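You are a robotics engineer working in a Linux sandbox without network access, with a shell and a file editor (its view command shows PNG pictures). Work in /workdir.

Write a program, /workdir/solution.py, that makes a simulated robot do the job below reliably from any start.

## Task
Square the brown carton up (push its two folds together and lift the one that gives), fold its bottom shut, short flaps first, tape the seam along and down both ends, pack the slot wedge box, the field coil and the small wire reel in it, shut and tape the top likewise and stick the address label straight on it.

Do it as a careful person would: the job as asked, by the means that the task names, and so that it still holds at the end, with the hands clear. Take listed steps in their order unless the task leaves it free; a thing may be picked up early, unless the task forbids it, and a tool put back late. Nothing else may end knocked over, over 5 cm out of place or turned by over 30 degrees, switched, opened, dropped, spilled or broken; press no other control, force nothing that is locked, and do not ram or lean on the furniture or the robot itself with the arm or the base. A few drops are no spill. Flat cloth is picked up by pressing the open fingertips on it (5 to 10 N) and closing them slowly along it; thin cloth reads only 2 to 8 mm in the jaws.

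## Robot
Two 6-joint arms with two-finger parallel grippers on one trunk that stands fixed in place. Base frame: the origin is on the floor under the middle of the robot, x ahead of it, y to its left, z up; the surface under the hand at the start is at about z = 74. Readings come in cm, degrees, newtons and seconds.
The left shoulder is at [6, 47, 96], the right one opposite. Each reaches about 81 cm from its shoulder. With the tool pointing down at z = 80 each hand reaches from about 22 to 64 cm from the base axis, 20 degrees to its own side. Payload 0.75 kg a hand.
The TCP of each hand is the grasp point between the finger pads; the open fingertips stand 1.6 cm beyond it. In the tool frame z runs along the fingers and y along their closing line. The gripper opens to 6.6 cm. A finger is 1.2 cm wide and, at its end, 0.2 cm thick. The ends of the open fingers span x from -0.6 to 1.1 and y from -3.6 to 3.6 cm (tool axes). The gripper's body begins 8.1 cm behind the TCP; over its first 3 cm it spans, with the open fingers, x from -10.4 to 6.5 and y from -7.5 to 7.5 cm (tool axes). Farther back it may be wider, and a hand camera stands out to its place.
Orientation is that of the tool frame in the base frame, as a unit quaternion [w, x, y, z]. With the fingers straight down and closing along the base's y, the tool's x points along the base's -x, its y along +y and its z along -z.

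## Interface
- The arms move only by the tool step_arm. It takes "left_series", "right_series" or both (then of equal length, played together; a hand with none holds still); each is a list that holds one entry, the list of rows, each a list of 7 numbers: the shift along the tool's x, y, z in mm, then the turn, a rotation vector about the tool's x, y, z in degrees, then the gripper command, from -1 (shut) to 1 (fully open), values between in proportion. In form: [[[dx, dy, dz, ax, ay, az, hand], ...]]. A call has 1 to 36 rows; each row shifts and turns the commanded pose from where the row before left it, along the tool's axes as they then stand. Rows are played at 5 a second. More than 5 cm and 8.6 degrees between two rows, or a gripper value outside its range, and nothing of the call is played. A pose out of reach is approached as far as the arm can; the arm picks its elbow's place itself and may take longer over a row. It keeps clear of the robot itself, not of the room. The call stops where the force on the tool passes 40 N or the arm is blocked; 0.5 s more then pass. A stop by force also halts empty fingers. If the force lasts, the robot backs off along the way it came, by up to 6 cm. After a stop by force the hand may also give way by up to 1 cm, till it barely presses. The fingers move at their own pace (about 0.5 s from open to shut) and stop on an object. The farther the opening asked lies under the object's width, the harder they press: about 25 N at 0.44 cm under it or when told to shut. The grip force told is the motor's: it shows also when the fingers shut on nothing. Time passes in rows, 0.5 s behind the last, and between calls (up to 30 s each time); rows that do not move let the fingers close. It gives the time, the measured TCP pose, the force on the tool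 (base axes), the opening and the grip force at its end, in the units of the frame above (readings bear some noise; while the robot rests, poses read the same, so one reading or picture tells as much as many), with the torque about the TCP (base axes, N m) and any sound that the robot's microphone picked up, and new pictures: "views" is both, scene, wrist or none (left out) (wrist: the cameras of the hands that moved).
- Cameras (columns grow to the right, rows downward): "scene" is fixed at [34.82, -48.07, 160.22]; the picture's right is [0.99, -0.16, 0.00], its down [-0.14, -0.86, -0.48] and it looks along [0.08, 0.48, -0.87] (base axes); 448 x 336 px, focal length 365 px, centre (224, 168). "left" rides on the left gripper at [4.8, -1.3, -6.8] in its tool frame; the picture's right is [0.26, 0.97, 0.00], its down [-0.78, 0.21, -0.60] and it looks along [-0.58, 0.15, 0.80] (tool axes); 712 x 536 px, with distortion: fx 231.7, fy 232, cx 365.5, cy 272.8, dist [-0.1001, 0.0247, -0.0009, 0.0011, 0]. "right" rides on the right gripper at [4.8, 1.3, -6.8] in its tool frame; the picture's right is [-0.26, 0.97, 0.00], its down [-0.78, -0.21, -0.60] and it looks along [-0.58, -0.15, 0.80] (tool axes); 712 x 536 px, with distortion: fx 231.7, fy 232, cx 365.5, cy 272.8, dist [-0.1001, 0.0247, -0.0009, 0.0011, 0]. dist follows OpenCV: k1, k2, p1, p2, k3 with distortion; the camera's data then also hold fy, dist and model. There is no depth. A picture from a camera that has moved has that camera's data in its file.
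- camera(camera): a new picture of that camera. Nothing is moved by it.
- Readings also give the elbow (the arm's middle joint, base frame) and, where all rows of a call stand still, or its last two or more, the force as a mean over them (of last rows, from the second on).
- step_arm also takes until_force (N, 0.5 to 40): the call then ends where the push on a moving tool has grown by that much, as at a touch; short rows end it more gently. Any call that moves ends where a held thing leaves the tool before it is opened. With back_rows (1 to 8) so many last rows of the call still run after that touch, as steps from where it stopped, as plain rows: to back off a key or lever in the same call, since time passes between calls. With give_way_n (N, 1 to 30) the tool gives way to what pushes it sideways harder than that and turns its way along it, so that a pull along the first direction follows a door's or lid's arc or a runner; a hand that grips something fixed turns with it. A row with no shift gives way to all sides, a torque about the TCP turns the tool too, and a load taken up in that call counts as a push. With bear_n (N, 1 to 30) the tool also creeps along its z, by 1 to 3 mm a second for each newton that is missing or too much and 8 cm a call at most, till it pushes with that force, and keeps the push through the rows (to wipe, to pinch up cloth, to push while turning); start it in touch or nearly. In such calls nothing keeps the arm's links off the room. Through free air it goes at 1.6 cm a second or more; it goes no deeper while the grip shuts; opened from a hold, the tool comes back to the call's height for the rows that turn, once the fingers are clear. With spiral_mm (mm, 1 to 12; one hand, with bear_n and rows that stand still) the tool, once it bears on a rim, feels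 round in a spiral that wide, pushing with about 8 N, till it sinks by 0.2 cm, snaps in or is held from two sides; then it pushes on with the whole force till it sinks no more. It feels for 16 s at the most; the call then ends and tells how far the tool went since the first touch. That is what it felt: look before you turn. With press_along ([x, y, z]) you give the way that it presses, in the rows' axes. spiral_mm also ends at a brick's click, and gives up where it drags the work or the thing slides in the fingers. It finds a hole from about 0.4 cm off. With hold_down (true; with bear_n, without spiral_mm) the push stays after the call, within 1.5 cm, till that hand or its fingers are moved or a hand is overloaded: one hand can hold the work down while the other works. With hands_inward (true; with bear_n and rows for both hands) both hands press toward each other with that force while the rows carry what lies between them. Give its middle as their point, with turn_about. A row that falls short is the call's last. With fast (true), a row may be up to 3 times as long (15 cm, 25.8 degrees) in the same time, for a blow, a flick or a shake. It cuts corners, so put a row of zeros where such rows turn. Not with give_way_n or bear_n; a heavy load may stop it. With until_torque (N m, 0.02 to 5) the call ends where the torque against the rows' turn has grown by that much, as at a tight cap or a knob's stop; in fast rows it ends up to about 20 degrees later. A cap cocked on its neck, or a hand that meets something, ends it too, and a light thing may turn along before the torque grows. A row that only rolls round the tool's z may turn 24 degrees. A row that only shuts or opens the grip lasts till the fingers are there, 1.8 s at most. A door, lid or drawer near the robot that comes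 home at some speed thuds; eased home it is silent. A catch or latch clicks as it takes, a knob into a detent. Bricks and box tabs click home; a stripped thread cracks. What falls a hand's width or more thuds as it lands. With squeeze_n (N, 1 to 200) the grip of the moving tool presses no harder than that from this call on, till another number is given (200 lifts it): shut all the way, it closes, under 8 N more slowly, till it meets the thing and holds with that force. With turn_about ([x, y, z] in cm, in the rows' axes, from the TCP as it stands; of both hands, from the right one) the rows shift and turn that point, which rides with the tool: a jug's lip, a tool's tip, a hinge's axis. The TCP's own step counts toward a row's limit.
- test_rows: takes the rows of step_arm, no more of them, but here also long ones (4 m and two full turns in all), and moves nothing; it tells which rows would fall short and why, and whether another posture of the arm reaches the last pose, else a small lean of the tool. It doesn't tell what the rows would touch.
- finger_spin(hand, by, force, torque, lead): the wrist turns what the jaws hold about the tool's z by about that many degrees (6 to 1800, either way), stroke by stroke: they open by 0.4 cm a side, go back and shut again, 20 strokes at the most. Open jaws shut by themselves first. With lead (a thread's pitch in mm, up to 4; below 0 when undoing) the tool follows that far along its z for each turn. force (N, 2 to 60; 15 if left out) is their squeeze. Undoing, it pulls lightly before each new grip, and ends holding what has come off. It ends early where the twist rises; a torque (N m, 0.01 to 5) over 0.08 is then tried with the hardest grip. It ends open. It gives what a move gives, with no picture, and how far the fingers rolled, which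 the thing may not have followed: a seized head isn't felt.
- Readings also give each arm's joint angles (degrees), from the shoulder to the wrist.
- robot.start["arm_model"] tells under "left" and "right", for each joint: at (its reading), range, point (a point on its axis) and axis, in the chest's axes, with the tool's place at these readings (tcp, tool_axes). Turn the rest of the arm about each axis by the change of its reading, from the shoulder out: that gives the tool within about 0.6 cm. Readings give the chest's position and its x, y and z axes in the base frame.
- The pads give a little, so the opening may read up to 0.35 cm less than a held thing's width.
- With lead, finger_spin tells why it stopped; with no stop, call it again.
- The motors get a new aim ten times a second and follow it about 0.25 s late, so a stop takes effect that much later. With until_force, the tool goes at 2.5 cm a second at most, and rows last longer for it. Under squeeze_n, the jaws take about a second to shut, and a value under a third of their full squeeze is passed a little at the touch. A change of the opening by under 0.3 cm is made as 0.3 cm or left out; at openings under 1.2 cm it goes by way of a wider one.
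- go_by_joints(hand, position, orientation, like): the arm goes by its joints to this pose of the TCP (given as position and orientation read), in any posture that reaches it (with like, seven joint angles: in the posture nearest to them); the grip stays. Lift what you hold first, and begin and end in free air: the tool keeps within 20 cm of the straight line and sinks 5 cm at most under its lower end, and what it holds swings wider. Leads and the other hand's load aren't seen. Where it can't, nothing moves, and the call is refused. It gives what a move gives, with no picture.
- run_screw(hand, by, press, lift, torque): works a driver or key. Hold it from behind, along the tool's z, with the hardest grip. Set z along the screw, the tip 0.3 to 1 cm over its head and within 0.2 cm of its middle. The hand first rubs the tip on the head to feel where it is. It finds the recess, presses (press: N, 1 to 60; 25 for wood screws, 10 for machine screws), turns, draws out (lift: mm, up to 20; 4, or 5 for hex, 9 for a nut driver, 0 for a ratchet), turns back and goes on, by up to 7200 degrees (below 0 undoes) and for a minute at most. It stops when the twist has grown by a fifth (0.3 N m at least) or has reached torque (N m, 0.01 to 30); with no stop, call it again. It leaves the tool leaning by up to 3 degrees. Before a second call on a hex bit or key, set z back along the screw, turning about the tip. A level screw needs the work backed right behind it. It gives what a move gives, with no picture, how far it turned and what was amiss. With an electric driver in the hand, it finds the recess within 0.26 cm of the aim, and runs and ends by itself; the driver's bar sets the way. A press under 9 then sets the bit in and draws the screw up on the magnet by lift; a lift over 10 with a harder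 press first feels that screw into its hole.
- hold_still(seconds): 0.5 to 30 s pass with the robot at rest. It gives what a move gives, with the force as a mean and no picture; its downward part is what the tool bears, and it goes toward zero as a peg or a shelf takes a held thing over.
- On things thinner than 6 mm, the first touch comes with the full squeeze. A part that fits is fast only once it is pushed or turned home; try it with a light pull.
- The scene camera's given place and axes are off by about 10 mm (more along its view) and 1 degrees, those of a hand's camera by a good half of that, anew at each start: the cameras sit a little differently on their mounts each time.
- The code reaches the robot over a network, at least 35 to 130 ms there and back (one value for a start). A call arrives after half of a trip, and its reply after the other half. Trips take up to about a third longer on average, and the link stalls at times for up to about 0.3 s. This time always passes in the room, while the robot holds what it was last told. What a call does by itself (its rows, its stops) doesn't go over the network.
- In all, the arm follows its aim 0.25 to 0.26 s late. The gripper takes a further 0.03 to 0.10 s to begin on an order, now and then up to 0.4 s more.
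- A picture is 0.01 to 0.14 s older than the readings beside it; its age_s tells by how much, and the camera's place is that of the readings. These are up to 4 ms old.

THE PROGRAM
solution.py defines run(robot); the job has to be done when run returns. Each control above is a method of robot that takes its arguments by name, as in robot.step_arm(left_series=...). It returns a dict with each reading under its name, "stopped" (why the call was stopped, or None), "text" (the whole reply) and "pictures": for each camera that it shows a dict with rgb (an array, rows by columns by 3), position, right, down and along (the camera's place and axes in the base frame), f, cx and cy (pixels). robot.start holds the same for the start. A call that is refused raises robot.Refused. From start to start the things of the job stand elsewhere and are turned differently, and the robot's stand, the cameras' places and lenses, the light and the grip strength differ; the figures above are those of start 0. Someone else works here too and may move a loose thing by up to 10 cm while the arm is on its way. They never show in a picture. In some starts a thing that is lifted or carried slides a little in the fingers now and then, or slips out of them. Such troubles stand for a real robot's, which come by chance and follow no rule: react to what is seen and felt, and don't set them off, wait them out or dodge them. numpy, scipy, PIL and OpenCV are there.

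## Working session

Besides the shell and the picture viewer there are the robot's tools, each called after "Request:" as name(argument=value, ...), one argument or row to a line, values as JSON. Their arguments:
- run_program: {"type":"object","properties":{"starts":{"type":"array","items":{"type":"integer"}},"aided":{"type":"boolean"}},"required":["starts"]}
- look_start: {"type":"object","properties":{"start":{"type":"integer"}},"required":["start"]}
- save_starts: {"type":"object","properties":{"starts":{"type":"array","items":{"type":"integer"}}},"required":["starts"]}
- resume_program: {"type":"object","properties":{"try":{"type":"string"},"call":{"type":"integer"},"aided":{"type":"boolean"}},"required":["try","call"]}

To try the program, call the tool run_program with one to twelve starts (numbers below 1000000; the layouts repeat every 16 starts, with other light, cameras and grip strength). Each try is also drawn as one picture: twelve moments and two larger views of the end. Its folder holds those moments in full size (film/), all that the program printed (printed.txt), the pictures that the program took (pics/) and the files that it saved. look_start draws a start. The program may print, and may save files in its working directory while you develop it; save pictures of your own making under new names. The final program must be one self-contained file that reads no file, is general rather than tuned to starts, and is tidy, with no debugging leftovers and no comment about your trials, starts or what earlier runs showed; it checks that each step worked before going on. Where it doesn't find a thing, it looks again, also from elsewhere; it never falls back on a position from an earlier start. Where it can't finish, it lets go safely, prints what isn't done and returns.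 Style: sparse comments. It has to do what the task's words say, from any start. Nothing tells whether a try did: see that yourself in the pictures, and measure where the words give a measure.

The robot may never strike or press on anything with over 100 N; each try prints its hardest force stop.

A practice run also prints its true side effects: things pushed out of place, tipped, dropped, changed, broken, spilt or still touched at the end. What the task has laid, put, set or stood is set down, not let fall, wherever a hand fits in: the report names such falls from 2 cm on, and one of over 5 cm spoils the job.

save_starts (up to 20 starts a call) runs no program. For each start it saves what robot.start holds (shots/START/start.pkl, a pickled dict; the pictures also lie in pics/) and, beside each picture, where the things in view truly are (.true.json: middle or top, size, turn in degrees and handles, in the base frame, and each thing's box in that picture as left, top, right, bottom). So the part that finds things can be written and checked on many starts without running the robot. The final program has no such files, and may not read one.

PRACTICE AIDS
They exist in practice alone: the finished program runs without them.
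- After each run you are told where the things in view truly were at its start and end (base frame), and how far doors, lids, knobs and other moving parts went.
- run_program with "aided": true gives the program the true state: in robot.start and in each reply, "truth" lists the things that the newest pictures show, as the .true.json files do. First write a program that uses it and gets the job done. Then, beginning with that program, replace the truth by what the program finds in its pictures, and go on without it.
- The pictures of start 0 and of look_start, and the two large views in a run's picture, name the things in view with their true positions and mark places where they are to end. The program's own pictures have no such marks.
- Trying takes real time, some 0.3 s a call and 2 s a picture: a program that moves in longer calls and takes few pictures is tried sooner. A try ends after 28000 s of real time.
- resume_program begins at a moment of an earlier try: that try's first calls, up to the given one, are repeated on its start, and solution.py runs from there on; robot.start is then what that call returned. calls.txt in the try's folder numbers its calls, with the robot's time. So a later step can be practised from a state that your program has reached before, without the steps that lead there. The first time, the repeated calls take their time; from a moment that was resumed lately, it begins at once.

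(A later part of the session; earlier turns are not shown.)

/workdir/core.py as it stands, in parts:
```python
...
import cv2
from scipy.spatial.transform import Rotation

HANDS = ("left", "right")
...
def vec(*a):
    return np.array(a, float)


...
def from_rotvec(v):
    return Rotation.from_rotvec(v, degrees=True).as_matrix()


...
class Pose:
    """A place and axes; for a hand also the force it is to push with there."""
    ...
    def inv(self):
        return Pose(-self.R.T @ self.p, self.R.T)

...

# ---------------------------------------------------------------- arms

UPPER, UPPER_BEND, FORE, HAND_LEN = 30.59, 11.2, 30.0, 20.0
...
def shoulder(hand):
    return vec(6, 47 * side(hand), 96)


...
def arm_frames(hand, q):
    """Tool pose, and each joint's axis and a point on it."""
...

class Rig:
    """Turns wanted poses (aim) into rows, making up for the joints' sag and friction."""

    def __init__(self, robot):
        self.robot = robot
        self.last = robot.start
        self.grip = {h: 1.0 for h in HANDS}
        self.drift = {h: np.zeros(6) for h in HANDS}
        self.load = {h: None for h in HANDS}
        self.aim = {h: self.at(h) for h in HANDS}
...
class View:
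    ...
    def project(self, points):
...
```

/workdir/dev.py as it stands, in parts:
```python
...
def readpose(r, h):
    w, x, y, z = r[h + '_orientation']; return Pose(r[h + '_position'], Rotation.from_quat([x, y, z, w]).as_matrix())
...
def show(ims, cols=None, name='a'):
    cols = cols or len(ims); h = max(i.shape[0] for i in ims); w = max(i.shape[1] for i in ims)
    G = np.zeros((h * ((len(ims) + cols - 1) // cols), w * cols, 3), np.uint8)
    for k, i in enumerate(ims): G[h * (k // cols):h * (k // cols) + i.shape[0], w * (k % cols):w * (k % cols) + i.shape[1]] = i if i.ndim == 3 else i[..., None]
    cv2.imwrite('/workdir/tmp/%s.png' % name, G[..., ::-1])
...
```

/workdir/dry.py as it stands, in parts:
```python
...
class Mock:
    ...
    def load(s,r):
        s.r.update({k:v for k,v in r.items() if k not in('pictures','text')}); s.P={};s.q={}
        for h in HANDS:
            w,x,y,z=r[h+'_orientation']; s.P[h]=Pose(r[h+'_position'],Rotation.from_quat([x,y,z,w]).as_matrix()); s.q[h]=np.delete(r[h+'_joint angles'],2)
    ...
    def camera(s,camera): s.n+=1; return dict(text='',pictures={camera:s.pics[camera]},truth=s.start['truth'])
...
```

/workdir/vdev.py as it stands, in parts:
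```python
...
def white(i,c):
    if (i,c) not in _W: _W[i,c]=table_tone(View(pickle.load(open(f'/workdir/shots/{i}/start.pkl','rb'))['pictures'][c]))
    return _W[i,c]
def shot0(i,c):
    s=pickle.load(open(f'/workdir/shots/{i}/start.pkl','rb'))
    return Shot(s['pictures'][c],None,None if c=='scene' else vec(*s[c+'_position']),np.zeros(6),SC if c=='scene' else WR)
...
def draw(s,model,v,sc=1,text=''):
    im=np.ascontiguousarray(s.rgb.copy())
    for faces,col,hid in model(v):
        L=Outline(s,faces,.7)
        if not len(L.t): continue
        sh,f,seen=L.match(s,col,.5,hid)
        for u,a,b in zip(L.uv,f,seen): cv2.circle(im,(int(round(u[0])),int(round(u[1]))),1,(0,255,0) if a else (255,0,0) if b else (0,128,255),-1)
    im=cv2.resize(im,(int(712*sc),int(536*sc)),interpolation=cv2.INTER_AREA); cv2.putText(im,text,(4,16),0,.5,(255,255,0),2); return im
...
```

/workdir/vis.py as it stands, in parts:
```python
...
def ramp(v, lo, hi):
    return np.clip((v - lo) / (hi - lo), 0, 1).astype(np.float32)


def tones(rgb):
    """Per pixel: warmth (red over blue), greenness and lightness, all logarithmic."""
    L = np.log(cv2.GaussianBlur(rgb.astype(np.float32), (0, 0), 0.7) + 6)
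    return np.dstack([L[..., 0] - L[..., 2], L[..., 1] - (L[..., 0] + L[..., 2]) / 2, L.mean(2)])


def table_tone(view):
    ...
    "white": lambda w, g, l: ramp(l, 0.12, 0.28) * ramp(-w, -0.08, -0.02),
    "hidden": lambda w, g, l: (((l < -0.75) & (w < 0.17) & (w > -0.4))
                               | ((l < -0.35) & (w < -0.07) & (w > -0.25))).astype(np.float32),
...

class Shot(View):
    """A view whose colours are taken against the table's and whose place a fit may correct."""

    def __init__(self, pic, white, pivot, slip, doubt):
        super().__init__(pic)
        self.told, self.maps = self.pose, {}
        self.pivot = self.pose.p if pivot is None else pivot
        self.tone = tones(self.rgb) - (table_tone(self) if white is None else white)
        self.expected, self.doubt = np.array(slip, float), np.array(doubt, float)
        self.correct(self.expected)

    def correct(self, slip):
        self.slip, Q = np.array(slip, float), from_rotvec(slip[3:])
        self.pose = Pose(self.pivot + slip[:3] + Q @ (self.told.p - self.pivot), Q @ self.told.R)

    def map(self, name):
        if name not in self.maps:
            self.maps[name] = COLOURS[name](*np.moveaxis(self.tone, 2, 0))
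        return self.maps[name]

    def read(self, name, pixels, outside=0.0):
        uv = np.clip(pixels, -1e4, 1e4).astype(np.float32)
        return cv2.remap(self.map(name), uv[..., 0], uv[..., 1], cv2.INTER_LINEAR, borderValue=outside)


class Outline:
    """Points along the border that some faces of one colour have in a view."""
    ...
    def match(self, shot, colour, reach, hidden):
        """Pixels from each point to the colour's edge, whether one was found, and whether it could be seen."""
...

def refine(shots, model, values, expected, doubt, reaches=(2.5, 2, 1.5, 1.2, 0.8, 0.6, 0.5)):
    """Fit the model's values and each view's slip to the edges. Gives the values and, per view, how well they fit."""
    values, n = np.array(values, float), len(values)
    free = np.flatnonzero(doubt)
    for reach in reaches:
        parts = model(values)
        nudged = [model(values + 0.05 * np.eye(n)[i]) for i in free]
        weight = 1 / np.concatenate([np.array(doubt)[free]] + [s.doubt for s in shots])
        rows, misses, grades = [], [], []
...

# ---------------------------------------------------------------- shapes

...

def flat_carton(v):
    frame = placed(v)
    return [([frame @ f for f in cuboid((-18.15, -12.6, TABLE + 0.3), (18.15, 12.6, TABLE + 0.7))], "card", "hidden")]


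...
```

```bash
cd /workdir && for f in dev dry vdev cal exp e045 e046 e050; do echo "#### $f"; cat $f.py; done; nproc; free -g | head -2
```

```text
#### dev
"""Development harness: logging, checkpoints."""
import sys, os, pickle, time, glob
sys.path.insert(0, '/workdir')
import numpy as np
from core import *
np.set_printoptions(precision=1, suppress=True, linewidth=200)
STD = ('stops so far','clock','left_','right_','chest','right joints','left joints')
def f1(v): return '[' + ' '.join('%.1f' % x for x in v) + ']'

class Spy:
    def __init__(s, robot, n0=0):
        s._r = robot; s.n = n0; s.start = robot.start; s.Refused = robot.Refused; s.rig = None; s.truth = {}
        s.quiet = False; s.npic = 0; s.log = []
        s._truth(robot.start)
    def _truth(s, r):
        s.fresh = {t['name'].replace('brown carton ', ''): t for t in r.get('truth', [])}
        s.truth.update(s.fresh)
    def __getattr__(s, name):
        fn = getattr(s._r, name)
        def w(**kw):
            r = fn(**kw); s.n += 1
            s.reads = {**s.__dict__.get('reads', {}), **{k: v for k, v in r.items() if k not in ('pictures', 'text')}}
            if r.get('pictures'):
                s._truth(r)
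                for c, p in r['pictures'].items():
                    pickle.dump(dict(pic=p, read=s.reads), open('p%03d_%s.pkl' % (s.n, c), 'wb'))
            hs = [h for h in HANDS if h + '_series' in kw or kw.get('hand') == h]
            extra = [l for l in r['text'].split('\n') if not l.startswith(STD)]
            out = '#%d %s t=%s' % (s.n, name.replace('step_arm', 'mv'), r.get('clock'))
            if name == 'camera': out += ' ' + kw['camera']; extra = []
            for h in hs:
                out += ' | %s%s F[%.0f %.0f %.0f] w%.1f' % (h[0].upper(), f1(r[h + '_position']), *r[h + '_wrist_force'], r[h + '_gripper_width'])
            extra = [e[:150] for e in extra if not e.startswith('pictures')]
            if (not s.quiet and name != 'camera') or extra: print(out, *extra, flush=True)
            return r
        return w
    def angles(s):
        return ' '.join('%s=%.4g' % (''.join(w[0] if i else w[:2] for i, w in enumerate(k.split())), t['now']) for k, t in sorted(s.fresh.items()) if 'now' in t and abs(t['now']) > 2.5 and (abs(t['now'] - 90) > 2.7 or 'top' in k)) + ' | ' + ' '.join('%s %s yaw %.0f tilt %.0f' % (k[-6:], f1(t['centre']), t['yaw'], t['tilt']) for k, t in s.fresh.items() if k in ('brown carton', 'blue tape gun'))

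def begin(robot, resume=None):
    """resume=(run folder prefix, checkpoint name)"""
    if resume is None:
        spy = Spy(robot); rig = Rig(spy); rig.mem = {}
    else:
        d = pickle.load(open(glob.glob('/workdir/runs/%s*/ck_%s.pkl' % resume)[0], 'rb'))
        spy = Spy(robot, d['n']); rig = Rig.__new__(Rig); rig.__dict__.update(d['rig']); rig.robot = spy
        rig.__dict__.setdefault('load',{h:None for h in HANDS})
        spy.truth = {**d['truth'], **spy.truth}
    return rig, spy

def ck(rig, name):
    d = {k: v for k, v in rig.__dict__.items() if k != 'robot'}
    d['last'] = {k: v for k, v in d['last'].items() if k != 'pictures'}
    pickle.dump(dict(n=rig.robot.n, rig=d, truth=rig.robot.truth), open('ck_%s.pkl' % name, 'wb'))
    print('== checkpoint', name, 'call', rig.robot.n, flush=True)

def err(rig, h):
    a, m = rig.aim[h], rig.at(h)
    return '%s err %s %s q %s' % (h, f1(m.p - a.p), f1(rotvec(m.R @ a.R.T)), np.round(rig.joints(h)))

def look(rig, *cams):
    for c in cams or ('scene',): rig.picture(c)
    print('   #%d' % rig.robot.n, rig.robot.angles(), flush=True)

def loadpic(run, n):
    f = glob.glob('/workdir/runs/%03d_*/p%03d_*.pkl' % (run, n))[0]
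    d = pickle.load(open(f, 'rb')); return View(d['pic']), d['read']
def readpose(r, h):
    w, x, y, z = r[h + '_orientation']; return Pose(r[h + '_position'], Rotation.from_quat([x, y, z, w]).as_matrix())
def plane(view, o, a, b, ra, rb, sc, gamma=1, step=2):
    """picture resampled on the plane o + a*s + b*t, with a grid"""
    S, T = np.meshgrid(np.arange(ra[0], ra[1], 1 / sc), np.arange(rb[0], rb[1], 1 / sc))
    im = view.sample(o + S[..., None] * a + T[..., None] * b)
    im = np.ascontiguousarray((255 * (im / 255.) ** gamma).astype(np.uint8))
    ov = im.copy()
    for s in range(int(np.ceil(ra[0] / step)) * step, int(ra[1]), step):
        x = int((s - ra[0]) * sc); cv2.line(ov, (x, 0), (x, 9999), (0, 255, 0), 1); cv2.putText(im, str(s), (x + 2, 12), 0, .4, (255, 255, 0))
    for t in range(int(np.ceil(rb[0] / step)) * step, int(rb[1]), step):
        y = int((t - rb[0]) * sc); cv2.line(ov, (0, y), (9999, y), (0, 255, 0), 1); cv2.putText(im, str(t), (0, y - 2), 0, .4, (255, 255, 0))
    return np.where(ov.sum(2, keepdims=True) == 255, (im * .7 + ov * .3), im).astype(np.uint8)
def show(ims, cols=None, name='a'):
    cols = cols or len(ims); h = max(i.shape[0] for i in ims); w = max(i.shape[1] for i in ims)
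    G = np.zeros((h * ((len(ims) + cols - 1) // cols), w * cols, 3), np.uint8)
    for k, i in enumerate(ims): G[h * (k // cols):h * (k // cols) + i.shape[0], w * (k % cols):w * (k % cols) + i.shape[1]] = i if i.ndim == 3 else i[..., None]
    cv2.imwrite('/workdir/tmp/%s.png' % name, G[..., ::-1])
def crops(run, items, sc=2, cols=None, gamma=1, flip=False):
    """items: (call, x0,y0,x1,y1) in the picture as mont.py shows it (wrist pictures turned by 180)"""
    ims = []
    for n, x0, y0, x1, y1 in items:
        v, r = loadpic(run, n); im = v.rgb[::-1, ::-1] if flip else v.rgb
        im = cv2.resize(np.ascontiguousarray(im[y0:y1, x0:x1]), None, fx=sc, fy=sc, interpolation=cv2.INTER_CUBIC)
        im = (255 * (im / 255.) ** gamma).astype(np.uint8)
        cv2.putText(im, str(n), (4, 16), 0, .55, (255, 255, 0), 2); ims.append(im)
    show(ims, cols)
#### dry
"""Offline dry run of exp.py on ideal kinematics: python3 dry.py START"""
import sys, os, json, pickle, io, contextlib, traceback
sys.path.insert(0,'/workdir')
import dev, core
from core import *
class Mock:
    class Refused(Exception): pass
    def __init__(s,i):
        s.start=pickle.load(open(f'/workdir/shots/{i}/start.pkl','rb')); T={}
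        for c in ('scene','left','right'):
            for t in json.load(open(f'/workdir/shots/{i}/pics/000_{c}.true.json'))['things']: T[t['name']]=t
        s.start['truth']=list(T.values()); s.r=dict(s.start); s.r['text']=''; s.pics=s.r.pop('pictures'); s.n=0; s.rows=0
        s.load(s.start)
    def load(s,r):
        s.r.update({k:v for k,v in r.items() if k not in('pictures','text')}); s.P={};s.q={}
        for h in HANDS:
            w,x,y,z=r[h+'_orientation']; s.P[h]=Pose(r[h+'_position'],Rotation.from_quat([x,y,z,w]).as_matrix()); s.q[h]=np.delete(r[h+'_joint angles'],2)
    def out(s):
        s.n+=1; s.r['stopped']=None
        for h in HANDS:
            x,y,z,w=Rotation.from_matrix(s.P[h].R).as_quat(); s.r[h+'_position']=list(s.P[h].p); s.r[h+'_orientation']=[w,x,y,z]; s.r[h+'_joint angles']=list(np.insert(s.q[h],2,0))
        return dict(s.r)
    def step_arm(s,**kw):
        for h in HANDS:
            worst=(99,); jump=0
            for row in kw.get(h+'_series',[[]])[0]:
                assert np.linalg.norm(row[:3])<=50.01 and np.linalg.norm(row[3:6])<=8.6
                s.P[h]=s.P[h]@Pose(vec(*row[:3])/10,from_rotvec(row[3:6])); q=joints_for(h,s.P[h],s.q[h]); m=joint_room(q)
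                if m<worst[0]: worst=(m,s.P[h].p,q)
                if q is not None: jump=max(jump,abs(q-s.q[h]).max()); s.q[h]=q
                s.r[h+'_gripper_width']=3.3*(row[6]+1)
            if worst[0]<4 or jump>22 or s.q[h][1]<-12: print('DRY call',s.n+1,h,'room/pos/q',*worst,'jump %.0f'%jump,file=sys.stderr)
        s.rows+=max(len(kw.get(h+'_series',[[]])[0]) for h in HANDS)
        return s.out()
    def go_by_joints(s,hand,position,orientation,like=None):
        w,x,y,z=orientation; s.P[hand]=Pose(position,Rotation.from_quat([x,y,z,w]).as_matrix())
        q=joints_for(hand,s.P[hand],s.q[hand] if like is None else np.delete(like,2))
        if joint_room(q)<3: print('DRY jump',hand,q,file=sys.stderr)
        if q is not None: s.q[hand]=q
        return s.out()
    def hold_still(s,**kw): return s.out()
    def test_rows(s,**kw): return s.out()
    def camera(s,camera): s.n+=1; return dict(text='',pictures={camera:s.pics[camera]},truth=s.start['truth'])
if __name__=='__main__':
    os.makedirs('/workdir/tmp/dry',exist_ok=True); os.chdir('/workdir/tmp/dry')
    core.STICTION*=0; core.SAG*=0
    m=Mock(int(sys.argv[1])); b=dev.begin
    def begin(robot,resume=None):
        g,spy=b(robot,resume)
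        if resume:
            m.load(g.last); m.n=spy.n; m.P=dict(g.aim); g.asked=dict(g.aim); d=pickle.load(open(dev.glob.glob('/workdir/runs/%s*/ck_%s.pkl'%resume)[0],'rb'))
            spy.truth=d['truth']; m.start['truth']=list(d['truth'].values()); print('resume at call',spy.n,file=sys.stderr)
        return g,spy
    dev.begin=begin
    import exp
    with contextlib.redirect_stdout(io.StringIO() if len(sys.argv)<3 else sys.stdout): exp.run(m)
    print('dry ok: calls',m.n,'rows',m.rows)
#### vdev
from lib import *
from vis import *
import json
WR=(.8,.8,.8,3,3,3); SC=(.7,.7,1,.7,.7,.7)
def truth0(i):
    D={}
    for c in ('scene','left','right'):
        for t in json.load(open(f'/workdir/shots/{i}/pics/000_{c}.true.json'))['things']: D[t['name']]=t
    return D
_W={}
def white(i,c):
    if (i,c) not in _W: _W[i,c]=table_tone(View(pickle.load(open(f'/workdir/shots/{i}/start.pkl','rb'))['pictures'][c]))
    return _W[i,c]
def shot0(i,c):
    s=pickle.load(open(f'/workdir/shots/{i}/start.pkl','rb'))
    return Shot(s['pictures'][c],None,None if c=='scene' else vec(*s[c+'_position']),np.zeros(6),SC if c=='scene' else WR)
def shotr(run,n):
    f=glob.glob('/workdir/runs/%03d_*/p%03d_*.pkl'%(run,n))[0]; d=pickle.load(open(f,'rb')); c=f.split('_')[-1][:-4]; i=int(f.split('start')[1].split('/')[0])
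    s=Shot(d['pic'],white(i,c) if i<16 else None,None if c=='scene' else vec(*d['read'][c+'_position']),np.zeros(6),SC if c=='scene' else WR)
    s.reads=d['read']; s.cam=c; s.truth={t['name'].replace('brown carton ',''):t for t in d['read'].get('truth',[])}; return s
def draw(s,model,v,sc=1,text=''):
    im=np.ascontiguousarray(s.rgb.copy())
    for faces,col,hid in model(v):
        L=Outline(s,faces,.7)
        if not len(L.t): continue
        sh,f,seen=L.match(s,col,.5,hid)
        for u,a,b in zip(L.uv,f,seen): cv2.circle(im,(int(round(u[0])),int(round(u[1]))),1,(0,255,0) if a else (255,0,0) if b else (0,128,255),-1)
    im=cv2.resize(im,(int(712*sc),int(536*sc)),interpolation=cv2.INTER_AREA); cv2.putText(im,text,(4,16),0,.5,(255,255,0),2); return im
def shotf(f):
    d=pickle.load(open(f,'rb')); c=f.split('_')[-1][:-4]; i=int(f.split('start')[1].split('/')[0])
    s=Shot(d['pic'],white(i,c) if i<16 else None,None if c=='scene' else vec(*d['read'][c+'_position']),np.zeros(6),SC if c=='scene' else WR)
    s.reads=d['read']; s.cam=c; s.truth={t['name'].replace('brown carton ',''):t for t in d['read'].get('truth',[])}; return s
#### cal
from vdev import *
np.set_printoptions(precision=2)
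data=pickle.load(open('tmp/cal.pkl','rb'))
def basis(h,q):
    P,ax,pt=arm_frames(h,q); J=np.vstack([np.radians(np.cross(ax,P.p-pt)).T,ax.T])
    cam=P@CAM[h].p
    M=np.zeros((6,6)); M[:3,:3]=P.R; M[3:,3:]=P.R; M[:3,3:]=np.radians(np.cross(P.R.T,P.p-cam)).T
    lever=np.einsum('ij,ij->i',ax,np.cross(P@vec(-1.5,0,-11)-pt,-Z))
    Bs=np.eye(6); Bs[:3,3:]=np.radians(np.cross(np.eye(3),P.p-shoulder(h))).T
    return dict(J=J*3,M=M*[.4,.4,.6,.4,.4,.4],G=J*lever*.1,C=np.eye(6)*[1,1,1,3,3,3],B=Bs*[1,1,1,2,2,2],S=np.hstack([J*np.sin(np.radians(q)),J*np.cos(np.radians(q))])*2,K=J*np.sign(lever)*.5,
       S2=np.hstack([J*np.sin(np.radians(2*q)),J*np.cos(np.radians(2*q))]),L=J*q/60)
W=1/vec(.25,.25,.25,.5,.5,.5)
def loo(names):
    R=[]
    for key,d in data.items():
        A=[np.hstack([basis(key[1],q)[n] for n in names])*W[:,None] for q,s,P,f in d]; b=[s*W for q,s,P,f in d]
        for i in range(len(d)):
            a=np.vstack(A[:i]+A[i+1:]); x=np.linalg.solve(a.T@a+np.eye(a.shape[1]),a.T@np.concatenate(b[:i]+b[i+1:])); R.append((b[i]-A[i]@x)/W)
    print(names,np.sqrt((np.array(R)**2).mean(0)))
if __name__=='__main__':
  for n in (['C'],['C','M'],['J','M'],['J','M','C'],['J','M','B'],['J','M','G'],['J','M','K'],['J','M','S'],['J','M','L'],['J','M','S','S2'],['J','M','C','G'],['J','M','C','G','S','K','B']): loo(n)
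  for q,s,P,f in data[4,'left']: print(np.round(q),f1(s),f1(P.p),np.round(arm_frames('left',q)[0].gap(P),2))
#### exp
from lib import *
def run(robot):
    g,spy=begin(robot); spy.quiet=True; rng=np.random.default_rng(1)
    look(g,'scene','left','right')
    park={h:Pose((34,side(h)*36,102),DOWN) for h in HANDS}
    g.travel(**park)
    for h in HANDS:
        out=[]
        while len(out)<16:
            lean=rng.uniform(0,55); az=rng.uniform(0,360); z=rot(rot(Z,az)@Y,lean)@-Z
            R=pointing(z,rot(Z,rng.uniform(0,360))@X); P=Pose((rng.uniform(28,50),rng.uniform(-18,18),rng.uniform(90,100)),R)
            C=P@CAM[h]; d=C.inv()@vec(43,0,74)
            if margin(h,P)<2 or (P.p-20*z)[0]<17 or (P.p-20*z)[0]>52: continue
            if abs(d[0]/d[2])<.35 and -.55<d[1]/d[2]<-.1 and d[2]>0: out.append(P)
        out.sort(key=lambda P:joints_for(h,P)[5])
        for P in out:
            try: g.travel(**{h:P})
            except Failed as e: print(e); continue
            g.picture(h)
        g.travel(**{h:park[h]})
    look(g,'scene')
#### e045
from lib import *
def run(robot):
    g,spy=begin(robot,('042','a')); top=91.9; g.load['right']=GUNLOAD
    B=box_now(spy); print(B.p,heading(B.R[:,0]))
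    def G(x,z,t,fx=0,fz=0): return gunat(B,x,top+z,t,-.3).pushing(B.R@vec(fx,0,-fz))
    def step(*P,cam='left',bear=None,**k):
        if bear is not None:
            R=g.aim['right'].toward(P[-1],.5).R; k.update(bear_n=float(np.linalg.norm(bear)),press_along=[float(v) for v in R.T@B.R@unit(bear)])
        g.move(right=list(P),speed=5,**k); look(g,cam); gunsay(g,spy,B)
    g.go(right=[G(-15,0,0),G(-14,-5.5,0)],tol=.4)
    step(G(-11.7,-5.5,0),G(-11.7,-5.5,0,7),G(-11.7,0,0,7))
    step(G(-11.5,2,0,4),G(-10.3,3,0,2),G(-8,2.8,0,1),G(-7.5,1.2,0,1,7))
    step(G(-4,1.2,5,0,7),bear=(0,0,-6))
    g.go(left=[g.aim['left'].pushing(0*Z),g.aim['left'].back(5).pushing(0*Z)])
    def H(z,F=0,n=-4.8): return (B@tipat(vec(-2,n,top+z),hand_R('left',0,35,across=False,flip=True))).pushing(-F*Z)
    g.go(left=g.aim['left']+B.R@vec(0,-12,0))
    g.travel(left=H(4,n=-9))
    ck(g,'a')
    for x,t in ((-1,15),(2,25),(5,35),(8,45)): step(G(x,1.2,t,0,7),bear=(0,0,-6))
    ck(g,'b')
#### e046
from lib import *
def run(robot):
    g,spy=begin(robot,('045','a')); top=91.9; g.load['right']=GUNLOAD
    B=box_now(spy); print(B.p,heading(B.R[:,0]))
    def G(x,z,t,fx=0,fz=0): return gunat(B,x,top+z,t,0).pushing(B.R@vec(fx,0,-fz))
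    def step(*P,cam='left',bear=None,**k):
        if bear is not None:
            R=g.aim['right'].toward(P[-1],.5).R; k.update(bear_n=float(np.linalg.norm(bear)),press_along=[float(v) for v in R.T@B.R@unit(bear)])
        g.move(right=list(P),speed=5,**k); g.picture(cam); gunsay(g,spy,B)
    def H(z,F=0,n=-4.8): return (B@tipat(vec(-1,n,top+z),hand_R('left',0,35,across=False,flip=True))).pushing(-F*Z)
    step(G(6,1.2,42,0,7),bear=(0,0,-2))
    g.go(left=H(3)); g.move(left=[H(0.3,3),H(0,14)],speed=6)
    ck(g,'a')
    for x in (8,9.5,11,12.5): step(G(x,1.2,45,0,7),bear=(0,0,-1))
    g.learn('right',gain=1)
    x,_,z=B.inv()@(g.at('right')@GUNLOAD[2])-top*Z
    step(G(x-1,z,48,-4),bear=(-2,0,0),rest=4)
    step(G(x-1,-7.5,48,-4),bear=(-2,0,0))
    ck(g,'b')
    for t in (40,33,26,20): step(G(x-1,-7.5,t,-4))
    step(G(x+5,-6,25))
    step(G(x+5,5,20),cam='scene'); look(g,'left')
    ck(g,'c')
#### e050
from lib import *
def run(robot):
    g,spy=begin(robot,('046','a')); top=91.9; g.load['right']=GUNLOAD
    B=box_now(spy); print(B.p,heading(B.R[:,0]))
    def G(x,z,t,fx=0,fz=0): return gunat(B,x,top+z,t,0).pushing(B.R@vec(fx,0,-fz))
    def tau(t): return np.dot(g.last['right_wrist_torque'],B.R[:,1])+.2+.25*np.sin(np.radians(t))
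    def wallF(t): return -tau(t)/(.2*np.cos(np.radians(t))+.034*np.sin(np.radians(t)))
    def read(): return B.inv()@(g.at('right')@GUNLOAD[2])-top*Z
    def step(*P,cam='left',bear=None,t=45,**k):
        if bear is not None:
            R=g.aim['right'].toward(P[-1],.5).R; k.update(bear_n=float(np.linalg.norm(bear)),press_along=[float(v) for v in R.T@B.R@unit(bear)])
        g.move(right=list(P),speed=5,**k); g.picture(cam); gunsay(g,spy,B); print('      F',np.round(wallF(t),1))
    def H(z,F=0,n=-4.8): return (B@tipat(vec(-1,n,top+z),hand_R('left',0,35,across=False,flip=True))).pushing(-F*Z)
    step(G(10,1.2,45,0,7),bear=(0,0,-2))
    z0=read()[2]+tau(45)-1.2; print('z0',z0)
    step(G(13.5,1.2,48,0,7))
    g.learn('right',gain=1)
    x=read()[0]-2.8
    g.go(right=G(x+2.8,z0-.3,56))
    step(G(x,z0-.3,56,-8),t=56)
    for z in (-1.8,-3.2,-4.6): step(G(x,z0+z,56,-8),t=56)
    ck(g,'b')
    for t in (46,38,31,24): step(G(x,z0-4.6,t,-8),t=t)
    step(G(x+3,z0-4,35))
    g.go(right=[G(x+3,8,20),G(-5,12,0)+vec(0,-12,0)])
    ck(g,'c')
    g.go(left=[H(0),H(5,n=-9)]); g.travel(left=seeing('left',B@vec(21,-7,top+9),B@vec(10.5,0,top-1)))
    look(g,'left','scene')
2
               total        used        free      shared  buff/cache   available
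Mem:               3           0           3           0           0           3
```

```bash
cd /workdir
python3 - <<'EOF'
from vdev import *
ims=[]
for i in (0,3,5,8,11,14):
  for h in HANDS:
    s=shot0(i,h); r=pickle.load(open(f'shots/{i}/start.pkl','rb')); P=readpose(r,h)
    im=s.rgb.copy()
    for y in (-1,1):
        for x in (-.6,.6):
            u=s.project(P@vec(x,y*3.3,1.6)); cv2.circle(im,tuple(np.int32(u+.5)),1,(255,0,0),-1)
    c=np.int32(s.project(P@vec(0,0,1.6))); ims.append(cv2.resize(im[c[1]-40:c[1]+110,c[0]-160:c[0]+160],None,fx=1.5,fy=1.5))
    if i==0: print(P.inv()@s.pose.p, c)
show(ims,3)
EOF
```

```text
[ 4.8 -1.3 -6.8] [365 247]
[ 4.6  1.2 -6.8] [367 244]
```

View /workdir/tmp/a.png

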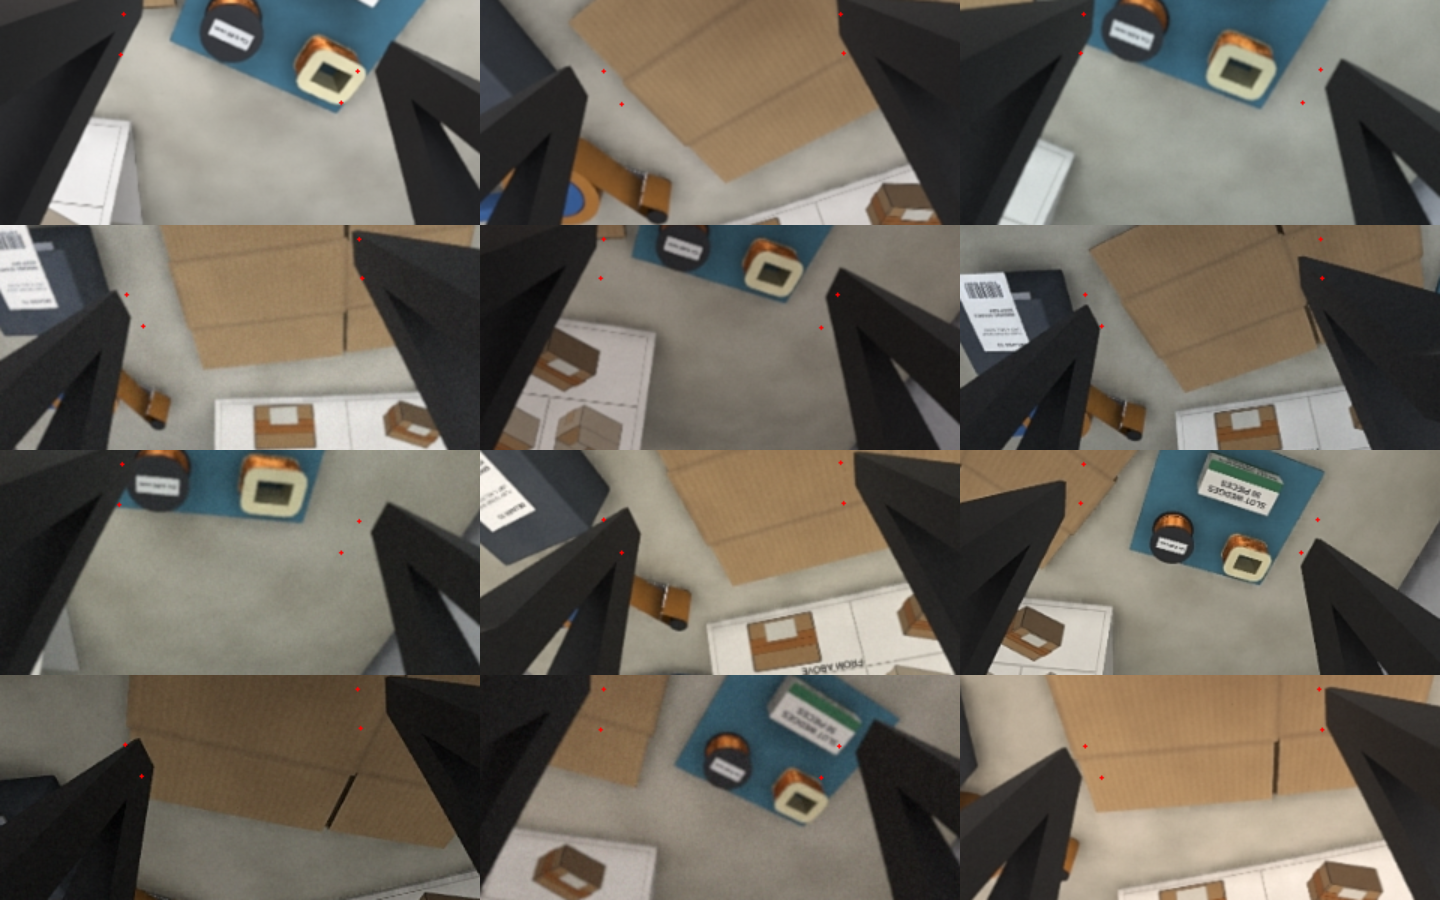

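```bash
cd /workdir && cp vis.py tmp/vis_old.py && cp core.py tmp/core_old.py && python3 - <<'EOF'
s=open('vis.py').read()
a=s.index('class Shot(View):'); b=s.index('    def map(self, name):')
s=s[:a]+'''class Shot(View):
    """A view whose colours are taken against the table's and whose place a fit may correct."""

    def __init__(self, pic, white, pivot=None):
        super().__init__(pic)
        self.told, self.maps = self.pose, {}
        self.pivot = self.pose.p if pivot is None else pivot
        self.white = table_tone(self) if white is None else white
        self.tone = tones(self.rgb) - self.white
        self.correct(np.zeros(6))

    def correct(self, slip):
        self.slip, self.pose = np.array(slip, float), slipped(self.told, slip, self.pivot)

'''+s[b:]
a=s.index('def refine('); b=s.index('# ---------------------------------------------------------------- shapes')
s=s[:a]+'''def refine(shots, model, values, expected, doubt, slips, spread, reach):
    """Fit the model's values and the views' slips to the edges, both drawn toward what is expected of them."""
    values, free = np.array(values, float), np.flatnonzero(doubt)
    prior = block_diag(np.diag(np.array(doubt, float)[free] ** -2), np.linalg.inv(spread))
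    for reach in np.geomspace(reach, 0.45, 4 + int(2 * reach)):
        parts = model(values)
        nudged = [model(values + 0.05 * np.eye(len(values))[i]) for i in free]
        rows, misses, grades = [np.zeros((0, len(prior)))], [np.zeros(0)], []
        for k, shot in enumerate(shots):
            good = visible = 0
            for j, (faces, colour, hidden) in enumerate(parts):
                line = Outline(shot, faces, 0.6)
                if not len(line.t):
                    continue
                shift, found, seen = line.match(shot, colour, reach, hidden)
                across = lambda points: ((shot.project(points) - line.uv) * line.normal).sum(1) / 0.05
                J, points, slip = np.zeros((len(shift), len(prior))), line.points(faces), shot.slip
                for i, other in enumerate(nudged):
                    J[:, i] = across(line.points(other[j][0]))
                for i in range(6):
                    shot.correct(slip + 0.05 * np.eye(6)[i])
                    J[:, len(free) + 6 * k + i] = across(points)
                shot.correct(slip)
                noise = 0.25 * line.scale + 1.2
                rows.append((J / noise[:, None])[found])
                misses.append((shift / noise)[found])
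                good, visible = good + (found & (np.abs(shift) < 1.3 * noise)).sum(), visible + seen.sum()
            grades.append((good, visible))
        J, miss, step = np.vstack(rows), np.concatenate(misses), np.zeros(len(prior))
        pull = np.concatenate([(expected - values)[free], slips - np.concatenate([s.slip for s in shots])])
        for soft in (4 * reach, 2 * reach, 1.3 * reach, 1.3 * reach):
            trust = 1 / (1 + ((miss - J @ step) / soft) ** 2)
            known = J.T @ (J * trust[:, None]) + prior
            step = np.linalg.solve(known, J.T @ (miss * trust) + prior @ pull)
        values[free] += step[:len(free)]
        for k, shot in enumerate(shots):
            shot.correct(shot.slip + step[len(free) + 6 * k:][:6])
    return values, np.array(grades), np.linalg.inv(known)[len(free):, len(free):]


class Fit:
    """A model laid on some shots. Kept, it also teaches the calibration."""

    def __init__(self, errors, shots, model, values, doubt, expected=None, reach=2.0):
        self.errors, self.shots = errors, shots
        self.effect = np.vstack([s.effect for s in shots])
        self.slips = self.effect @ errors.mean
        self.spread = self.effect @ errors.spread @ self.effect.T + np.diag(np.concatenate([s.play for s in shots]) ** 2)
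        self.values, self.grades, self.left = refine(shots, model, values, values if expected is None else expected,
                                                     doubt, self.slips, self.spread, reach)
        self.change = np.concatenate([s.slip for s in shots]) - self.slips
        self.surprise = self.change @ np.linalg.solve(self.spread, self.change)
        self.count = self.grades[:, 0].sum()
        self.grade = self.count / max(self.grades[:, 1].sum(), 1)

    def keep(self):
        gain = self.errors.spread @ self.effect.T @ np.linalg.inv(self.spread)
        self.errors.mean = self.errors.mean + gain @ self.change
        self.errors.spread = self.errors.spread - gain @ (self.spread - self.left) @ gain.T
        return self.values


'''+s[b:]
s=s.replace('''    "hidden":''','''    "dark": lambda w, g, l: ramp(-l, 0.55, 1.05),
    "none": lambda w, g, l: np.zeros_like(l),
    "hidden":''')
s=s.replace('''def flat_carton(v):''','''def fingers(pose, width):
    faces = []
    for s in (-1, 1):
        tip, root = [[vec(x * (0.6 + 0.344 * d), s * (width / 2 + y * (0.2 + 0.404 * d)), 1.6 - d)
                      for x, y in ((-1, 0), (1, 0), (1, 1), (-1, 1))] for d in (0, 4.5)]
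        faces += [pose @ np.array([tip[i - 1], tip[i], root[i], root[i - 1]]) for i in range(4)]
    return lambda v: [(faces, "dark", "none")]


def flat_carton(v):''')
open('vis.py','w').write(s)
c=open('core.py').read()
c=c.replace('from scipy.spatial','from scipy.linalg import block_diag\nfrom scipy.spatial')
c=c.replace('''# ---------------------------------------------------------------- arms
''','''def slipped(pose, slip, pivot):
    Q = from_rotvec(slip[3:])
    return Pose(pivot + slip[:3] + Q @ (pose.p - pivot), Q @ pose.R, pose.push)


# ---------------------------------------------------------------- arms
''')
c=c.replace('''class Rig:
''','''def turning(axes, arms):
    """What turns about the axes do to a point at the end of the arms."""
    return np.vstack([np.radians(np.cross(axes, arms)).T, axes.T])


class Errors:
    """What the readings hide: the scene camera's place and, per arm, its joints' zeros, its seat and its camera."""
    AT = {"left": 6, "right": 24}

    def __init__(self):
        arm = [1.3, 1.3, 1.3, 3.5, 1.8, 3.5] + [1.5, 1.5, 2, 2, 2, 2] + [0.5] * 6
        self.mean, self.spread = np.zeros(42), np.diag(vec(0.7, 0.7, 1, 0.7, 0.7, 0.7, *arm, *arm) ** 2)

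    def on_tool(self, hand, q):
        pose, axes, points = arm_frames(hand, q)
        effect = np.zeros((6, 42))
        effect[:, self.AT[hand]:][:, :12] = np.hstack([turning(axes, pose.p - points), np.eye(6, 3),
                                                       turning(np.eye(3), pose.p - shoulder(hand))])
        return effect

    def on_camera(self, hand, pose, eye):
        effect = np.zeros((6, 42))
        effect[:, self.AT[hand] + 12:][:, :6] = np.hstack([np.eye(6, 3) @ pose.R, turning(pose.R.T, pose.p - eye)])
        return effect


class Rig:
''')
open('core.py','w').write(c)
v=open('vdev.py').read()
a=v.index('def shot0'); b=v.index('def draw')
v=v[:a]+'''def mk(pic,r,c,i,E):
    P=None if c=='scene' else readpose(r,c)
    s=Shot(pic,white(i,c) if i<16 else None,None if P is None else P.p); s.reads=r; s.cam=c; s.hand=P
    s.truth={t['name'].replace('brown carton ',''):t for t in r.get('truth',[])}
    if P is None: s.effect=np.eye(6,42); s.play=np.full(6,.02)
    else:
        s.mount=E.on_camera(c,P,s.told.p); s.effect=s.mount+E.on_tool(c,np.delete(r[c+'_joint angles'],2)); s.play=vec(.15,.15,.15,.35,.35,.35)
    s.correct(s.effect@E.mean); return s
def shot0(i,c,E=None):
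    r=pickle.load(open(f'/workdir/shots/{i}/start.pkl','rb')); return mk(r['pictures'][c],r,c,i,E or Errors())
def shotf(f,E=None):
    d=pickle.load(open(f,'rb')); return mk(d['pic'],d['read'],f.split('_')[-1][:-4],int(f.split('start')[1].split('/')[0]),E or Errors())
def shotr(run,n,E=None): return shotf(glob.glob('/workdir/runs/%03d_*/p%03d_*.pkl'%(run,n))[0],E)
'''+v[b:v.index('def shotf(f):')]
open('vdev.py','w').write(v)
EOF
python3 - <<'EOF'
from vdev import *
np.set_printoptions(precision=2)
ims=[]; M=[]
for i in range(16):
  for h in HANDS:
    E=Errors(); s=shot0(i,h,E); s.effect=s.mount; s.play=np.full(6,.02)
    m=fingers(s.hand,s.reads[h+'_gripper_width']); f=Fit(E,[s],m,np.zeros(1),[0],reach=1.5); f.keep(); x=E.mean[E.AT[h]+12:][:6]; M.append(x)
    print(i,h,f.grades[0],x,np.sqrt(np.diag(E.spread))[E.AT[h]+12:][:3] if i<1 else '')
    if i in (0,3,5,8,11,14):
        im=draw(s,m,np.zeros(1)); ims.append(im[190:420,130:600])
M=np.array(M); print(M[::2].mean(0),M[1::2].mean(0),M.std(0)); show(ims,3)
EOF
```

```text
0 left [ 79 109] [-1.16 -0.34  1.24  0.12 -0.32  0.15] [0.07 0.1  0.12]
0 right [54 94] [-0.95  0.11  2.05 -0.15  0.01  0.1 ] [0.07 0.09 0.11]
1 left [72 99] [-0.44  0.99  1.33 -0.1  -0.11 -0.15] 
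1 right [ 62 100] [-0.61 -0.05  1.6  -0.06 -0.06  0.04] 
2 left [ 73 100] [-0.72  0.21  1.67  0.03 -0.08  0.01] 
2 right [ 76 105] [ 0.04  0.4   0.62 -0.11 -0.13 -0.03] 
3 left [ 69 104] [-0.75 -0.18  1.49  0.07 -0.13  0.1 ] 
3 right [ 64 102] [-0.41  0.03  1.25 -0.12 -0.06  0.07] 
4 left [ 73 102] [ 0.21  0.08  0.92 -0.07 -0.07  0.04] 
4 right [ 74 105] [-0.11 -0.21  0.61 -0.04 -0.18  0.08] 
5 left [ 78 107] [-0.77  0.18  0.89  0.12 -0.19 -0.04] 
5 right [ 70 102] [ 0.37  0.34  0.85 -0.14  0.09  0.09] 
6 left [64 92] [-0.56  0.64  2.31  0.06  0.02 -0.09] 
6 right [ 71 101] [-0.35 -0.23  1.34 -0.04 -0.08  0.03] 
7 left [ 73 107] [-0.28  0.05  1.02 -0.04 -0.13  0.07] 
7 right [ 77 105] [-0.65  0.19  0.91 -0.2  -0.18  0.08] 
8 left [ 72 108] [-0.94 -0.18  1.41  0.13 -0.27  0.08] 
8 right [ 73 104] [-0.03 -0.54  0.53  0.08 -0.13  0.04] 
9 left [ 78 107] [-0.54  0.33  0.78 -0.01 -0.24 -0.01] 
9 right [ 70 102] [ 0.17 -0.14  1.16 -0.04 -0.06  0.01] 
10 left [ 78 107] [-0.26 -0.    0.38  0.06 -0.22 -0.  ] 
10 right [ 69 102] [-0.22  0.19  1.1  -0.15  0.07  0.03] 
11 left [69 99] [ 0.02  0.23  1.81  0.08  0.   -0.05] 
11 right [ 61 100] [-0.5  -0.68  1.28  0.11  0.04 -0.04] 
12 left [ 72 102] [-0.27  0.16  1.22  0.02 -0.1   0.05] 
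12 right [62 99] [-0.75 -0.4   1.54 -0.12 -0.13  0.17] 
13 left [68 96] [-0.17  0.3   1.83  0.07 -0.02 -0.08] 
13 right [ 71 102] [ 0.56  0.02  0.5  -0.06 -0.08  0.01] 
14 left [66 93] [-1.48  0.08  2.04  0.16 -0.13  0.02] 
14 right [67 98] [-0.53  0.03  1.82 -0.06 -0.1  -0.06] 
15 left [ 69 106] [-1.61  0.33  1.37 -0.   -0.28 -0.02] 
15 right [ 61 107] [-0.4  -0.02  0.84 -0.18 -0.05  0.16] 
[-0.61  0.18  1.36  0.04 -0.14  0.01] [-0.27 -0.06  1.13 -0.08 -0.07  0.05] [0.48 0.32 0.48 0.1  0.1  0.07]
```

View /workdir/tmp/a.png

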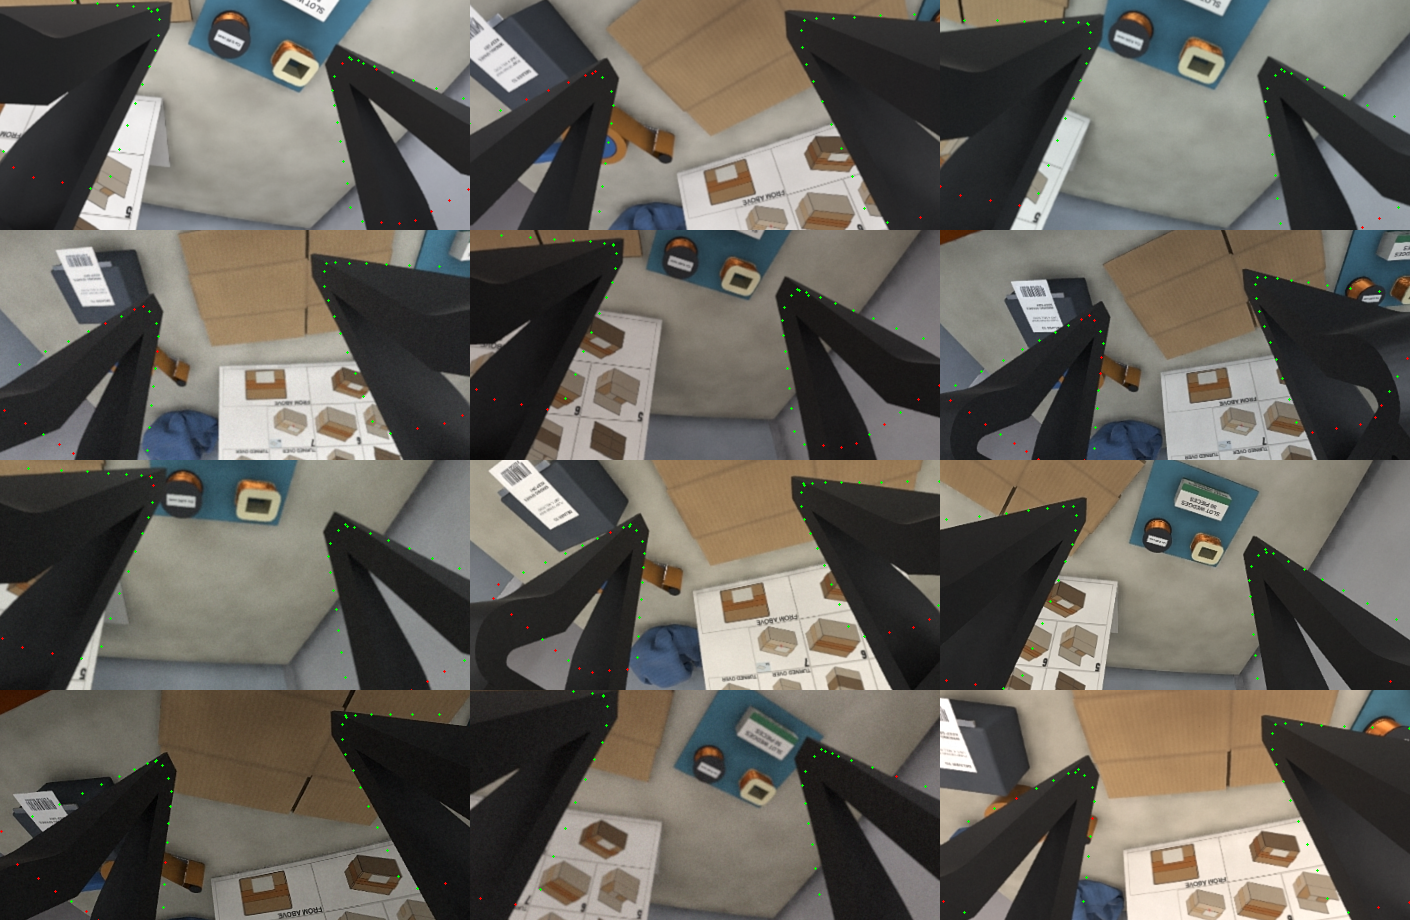

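```bash
cd /workdir && python3 - <<'EOF'
from vdev import *
np.set_printoptions(precision=2)
S=[]
for i in range(16):
  for h in HANDS:
    s=shot0(i,h); s.told=s.hand.inv()@s.told; s.pivot=s.told.p; s.correct(np.zeros(6)); S.append(s)
def model(v):
    faces=[]
    for s in (-1,1):
        tip,root=[[vec(x*(v[0]+v[1]*.2*d), s*(3.3+y*(v[2]+v[3]*.2*d)+(1-y)*v[4]*.2*d), 1.6-d) for x,y in ((-1,0),(1,0),(1,1),(-1,1))] for d in (0,3.)]
        faces+=[np.array([tip[i-1],tip[i],root[i],root[i-1]]) for i in range(4)]
    return [(faces,'dark','none')]
v0=vec(.6,1.72,.2,2.0,0)
v,g,L=refine(S,model,v0,v0,[.3,1,.3,1,1],np.zeros(6*32),np.diag(np.tile([.45,.45,.45,.5,.5,.5],32)**2),1.5)
print(v,v*.2,g.sum(0)); M=np.array([s.slip for s in S]); print(M[::2].mean(0),M[1::2].mean(0),M.std(0))
show([draw(S[2*i+k],model,v)[190:380,200:530].repeat(2,0).repeat(2,1) for i,k in ((0,0),(0,1),(5,1),(8,0),(14,0),(14,1))],2)
EOF
```

```text
[ 0.56  1.15 -0.02  1.97  0.3 ] [ 0.11  0.23 -0.    0.39  0.06] [2092 2702]
[-0.54  0.13  0.26  0.03 -0.08 -0.04] [-0.19  0.01  0.   -0.04 -0.04  0.03] [0.49 0.32 0.52 0.08 0.08 0.09]
```

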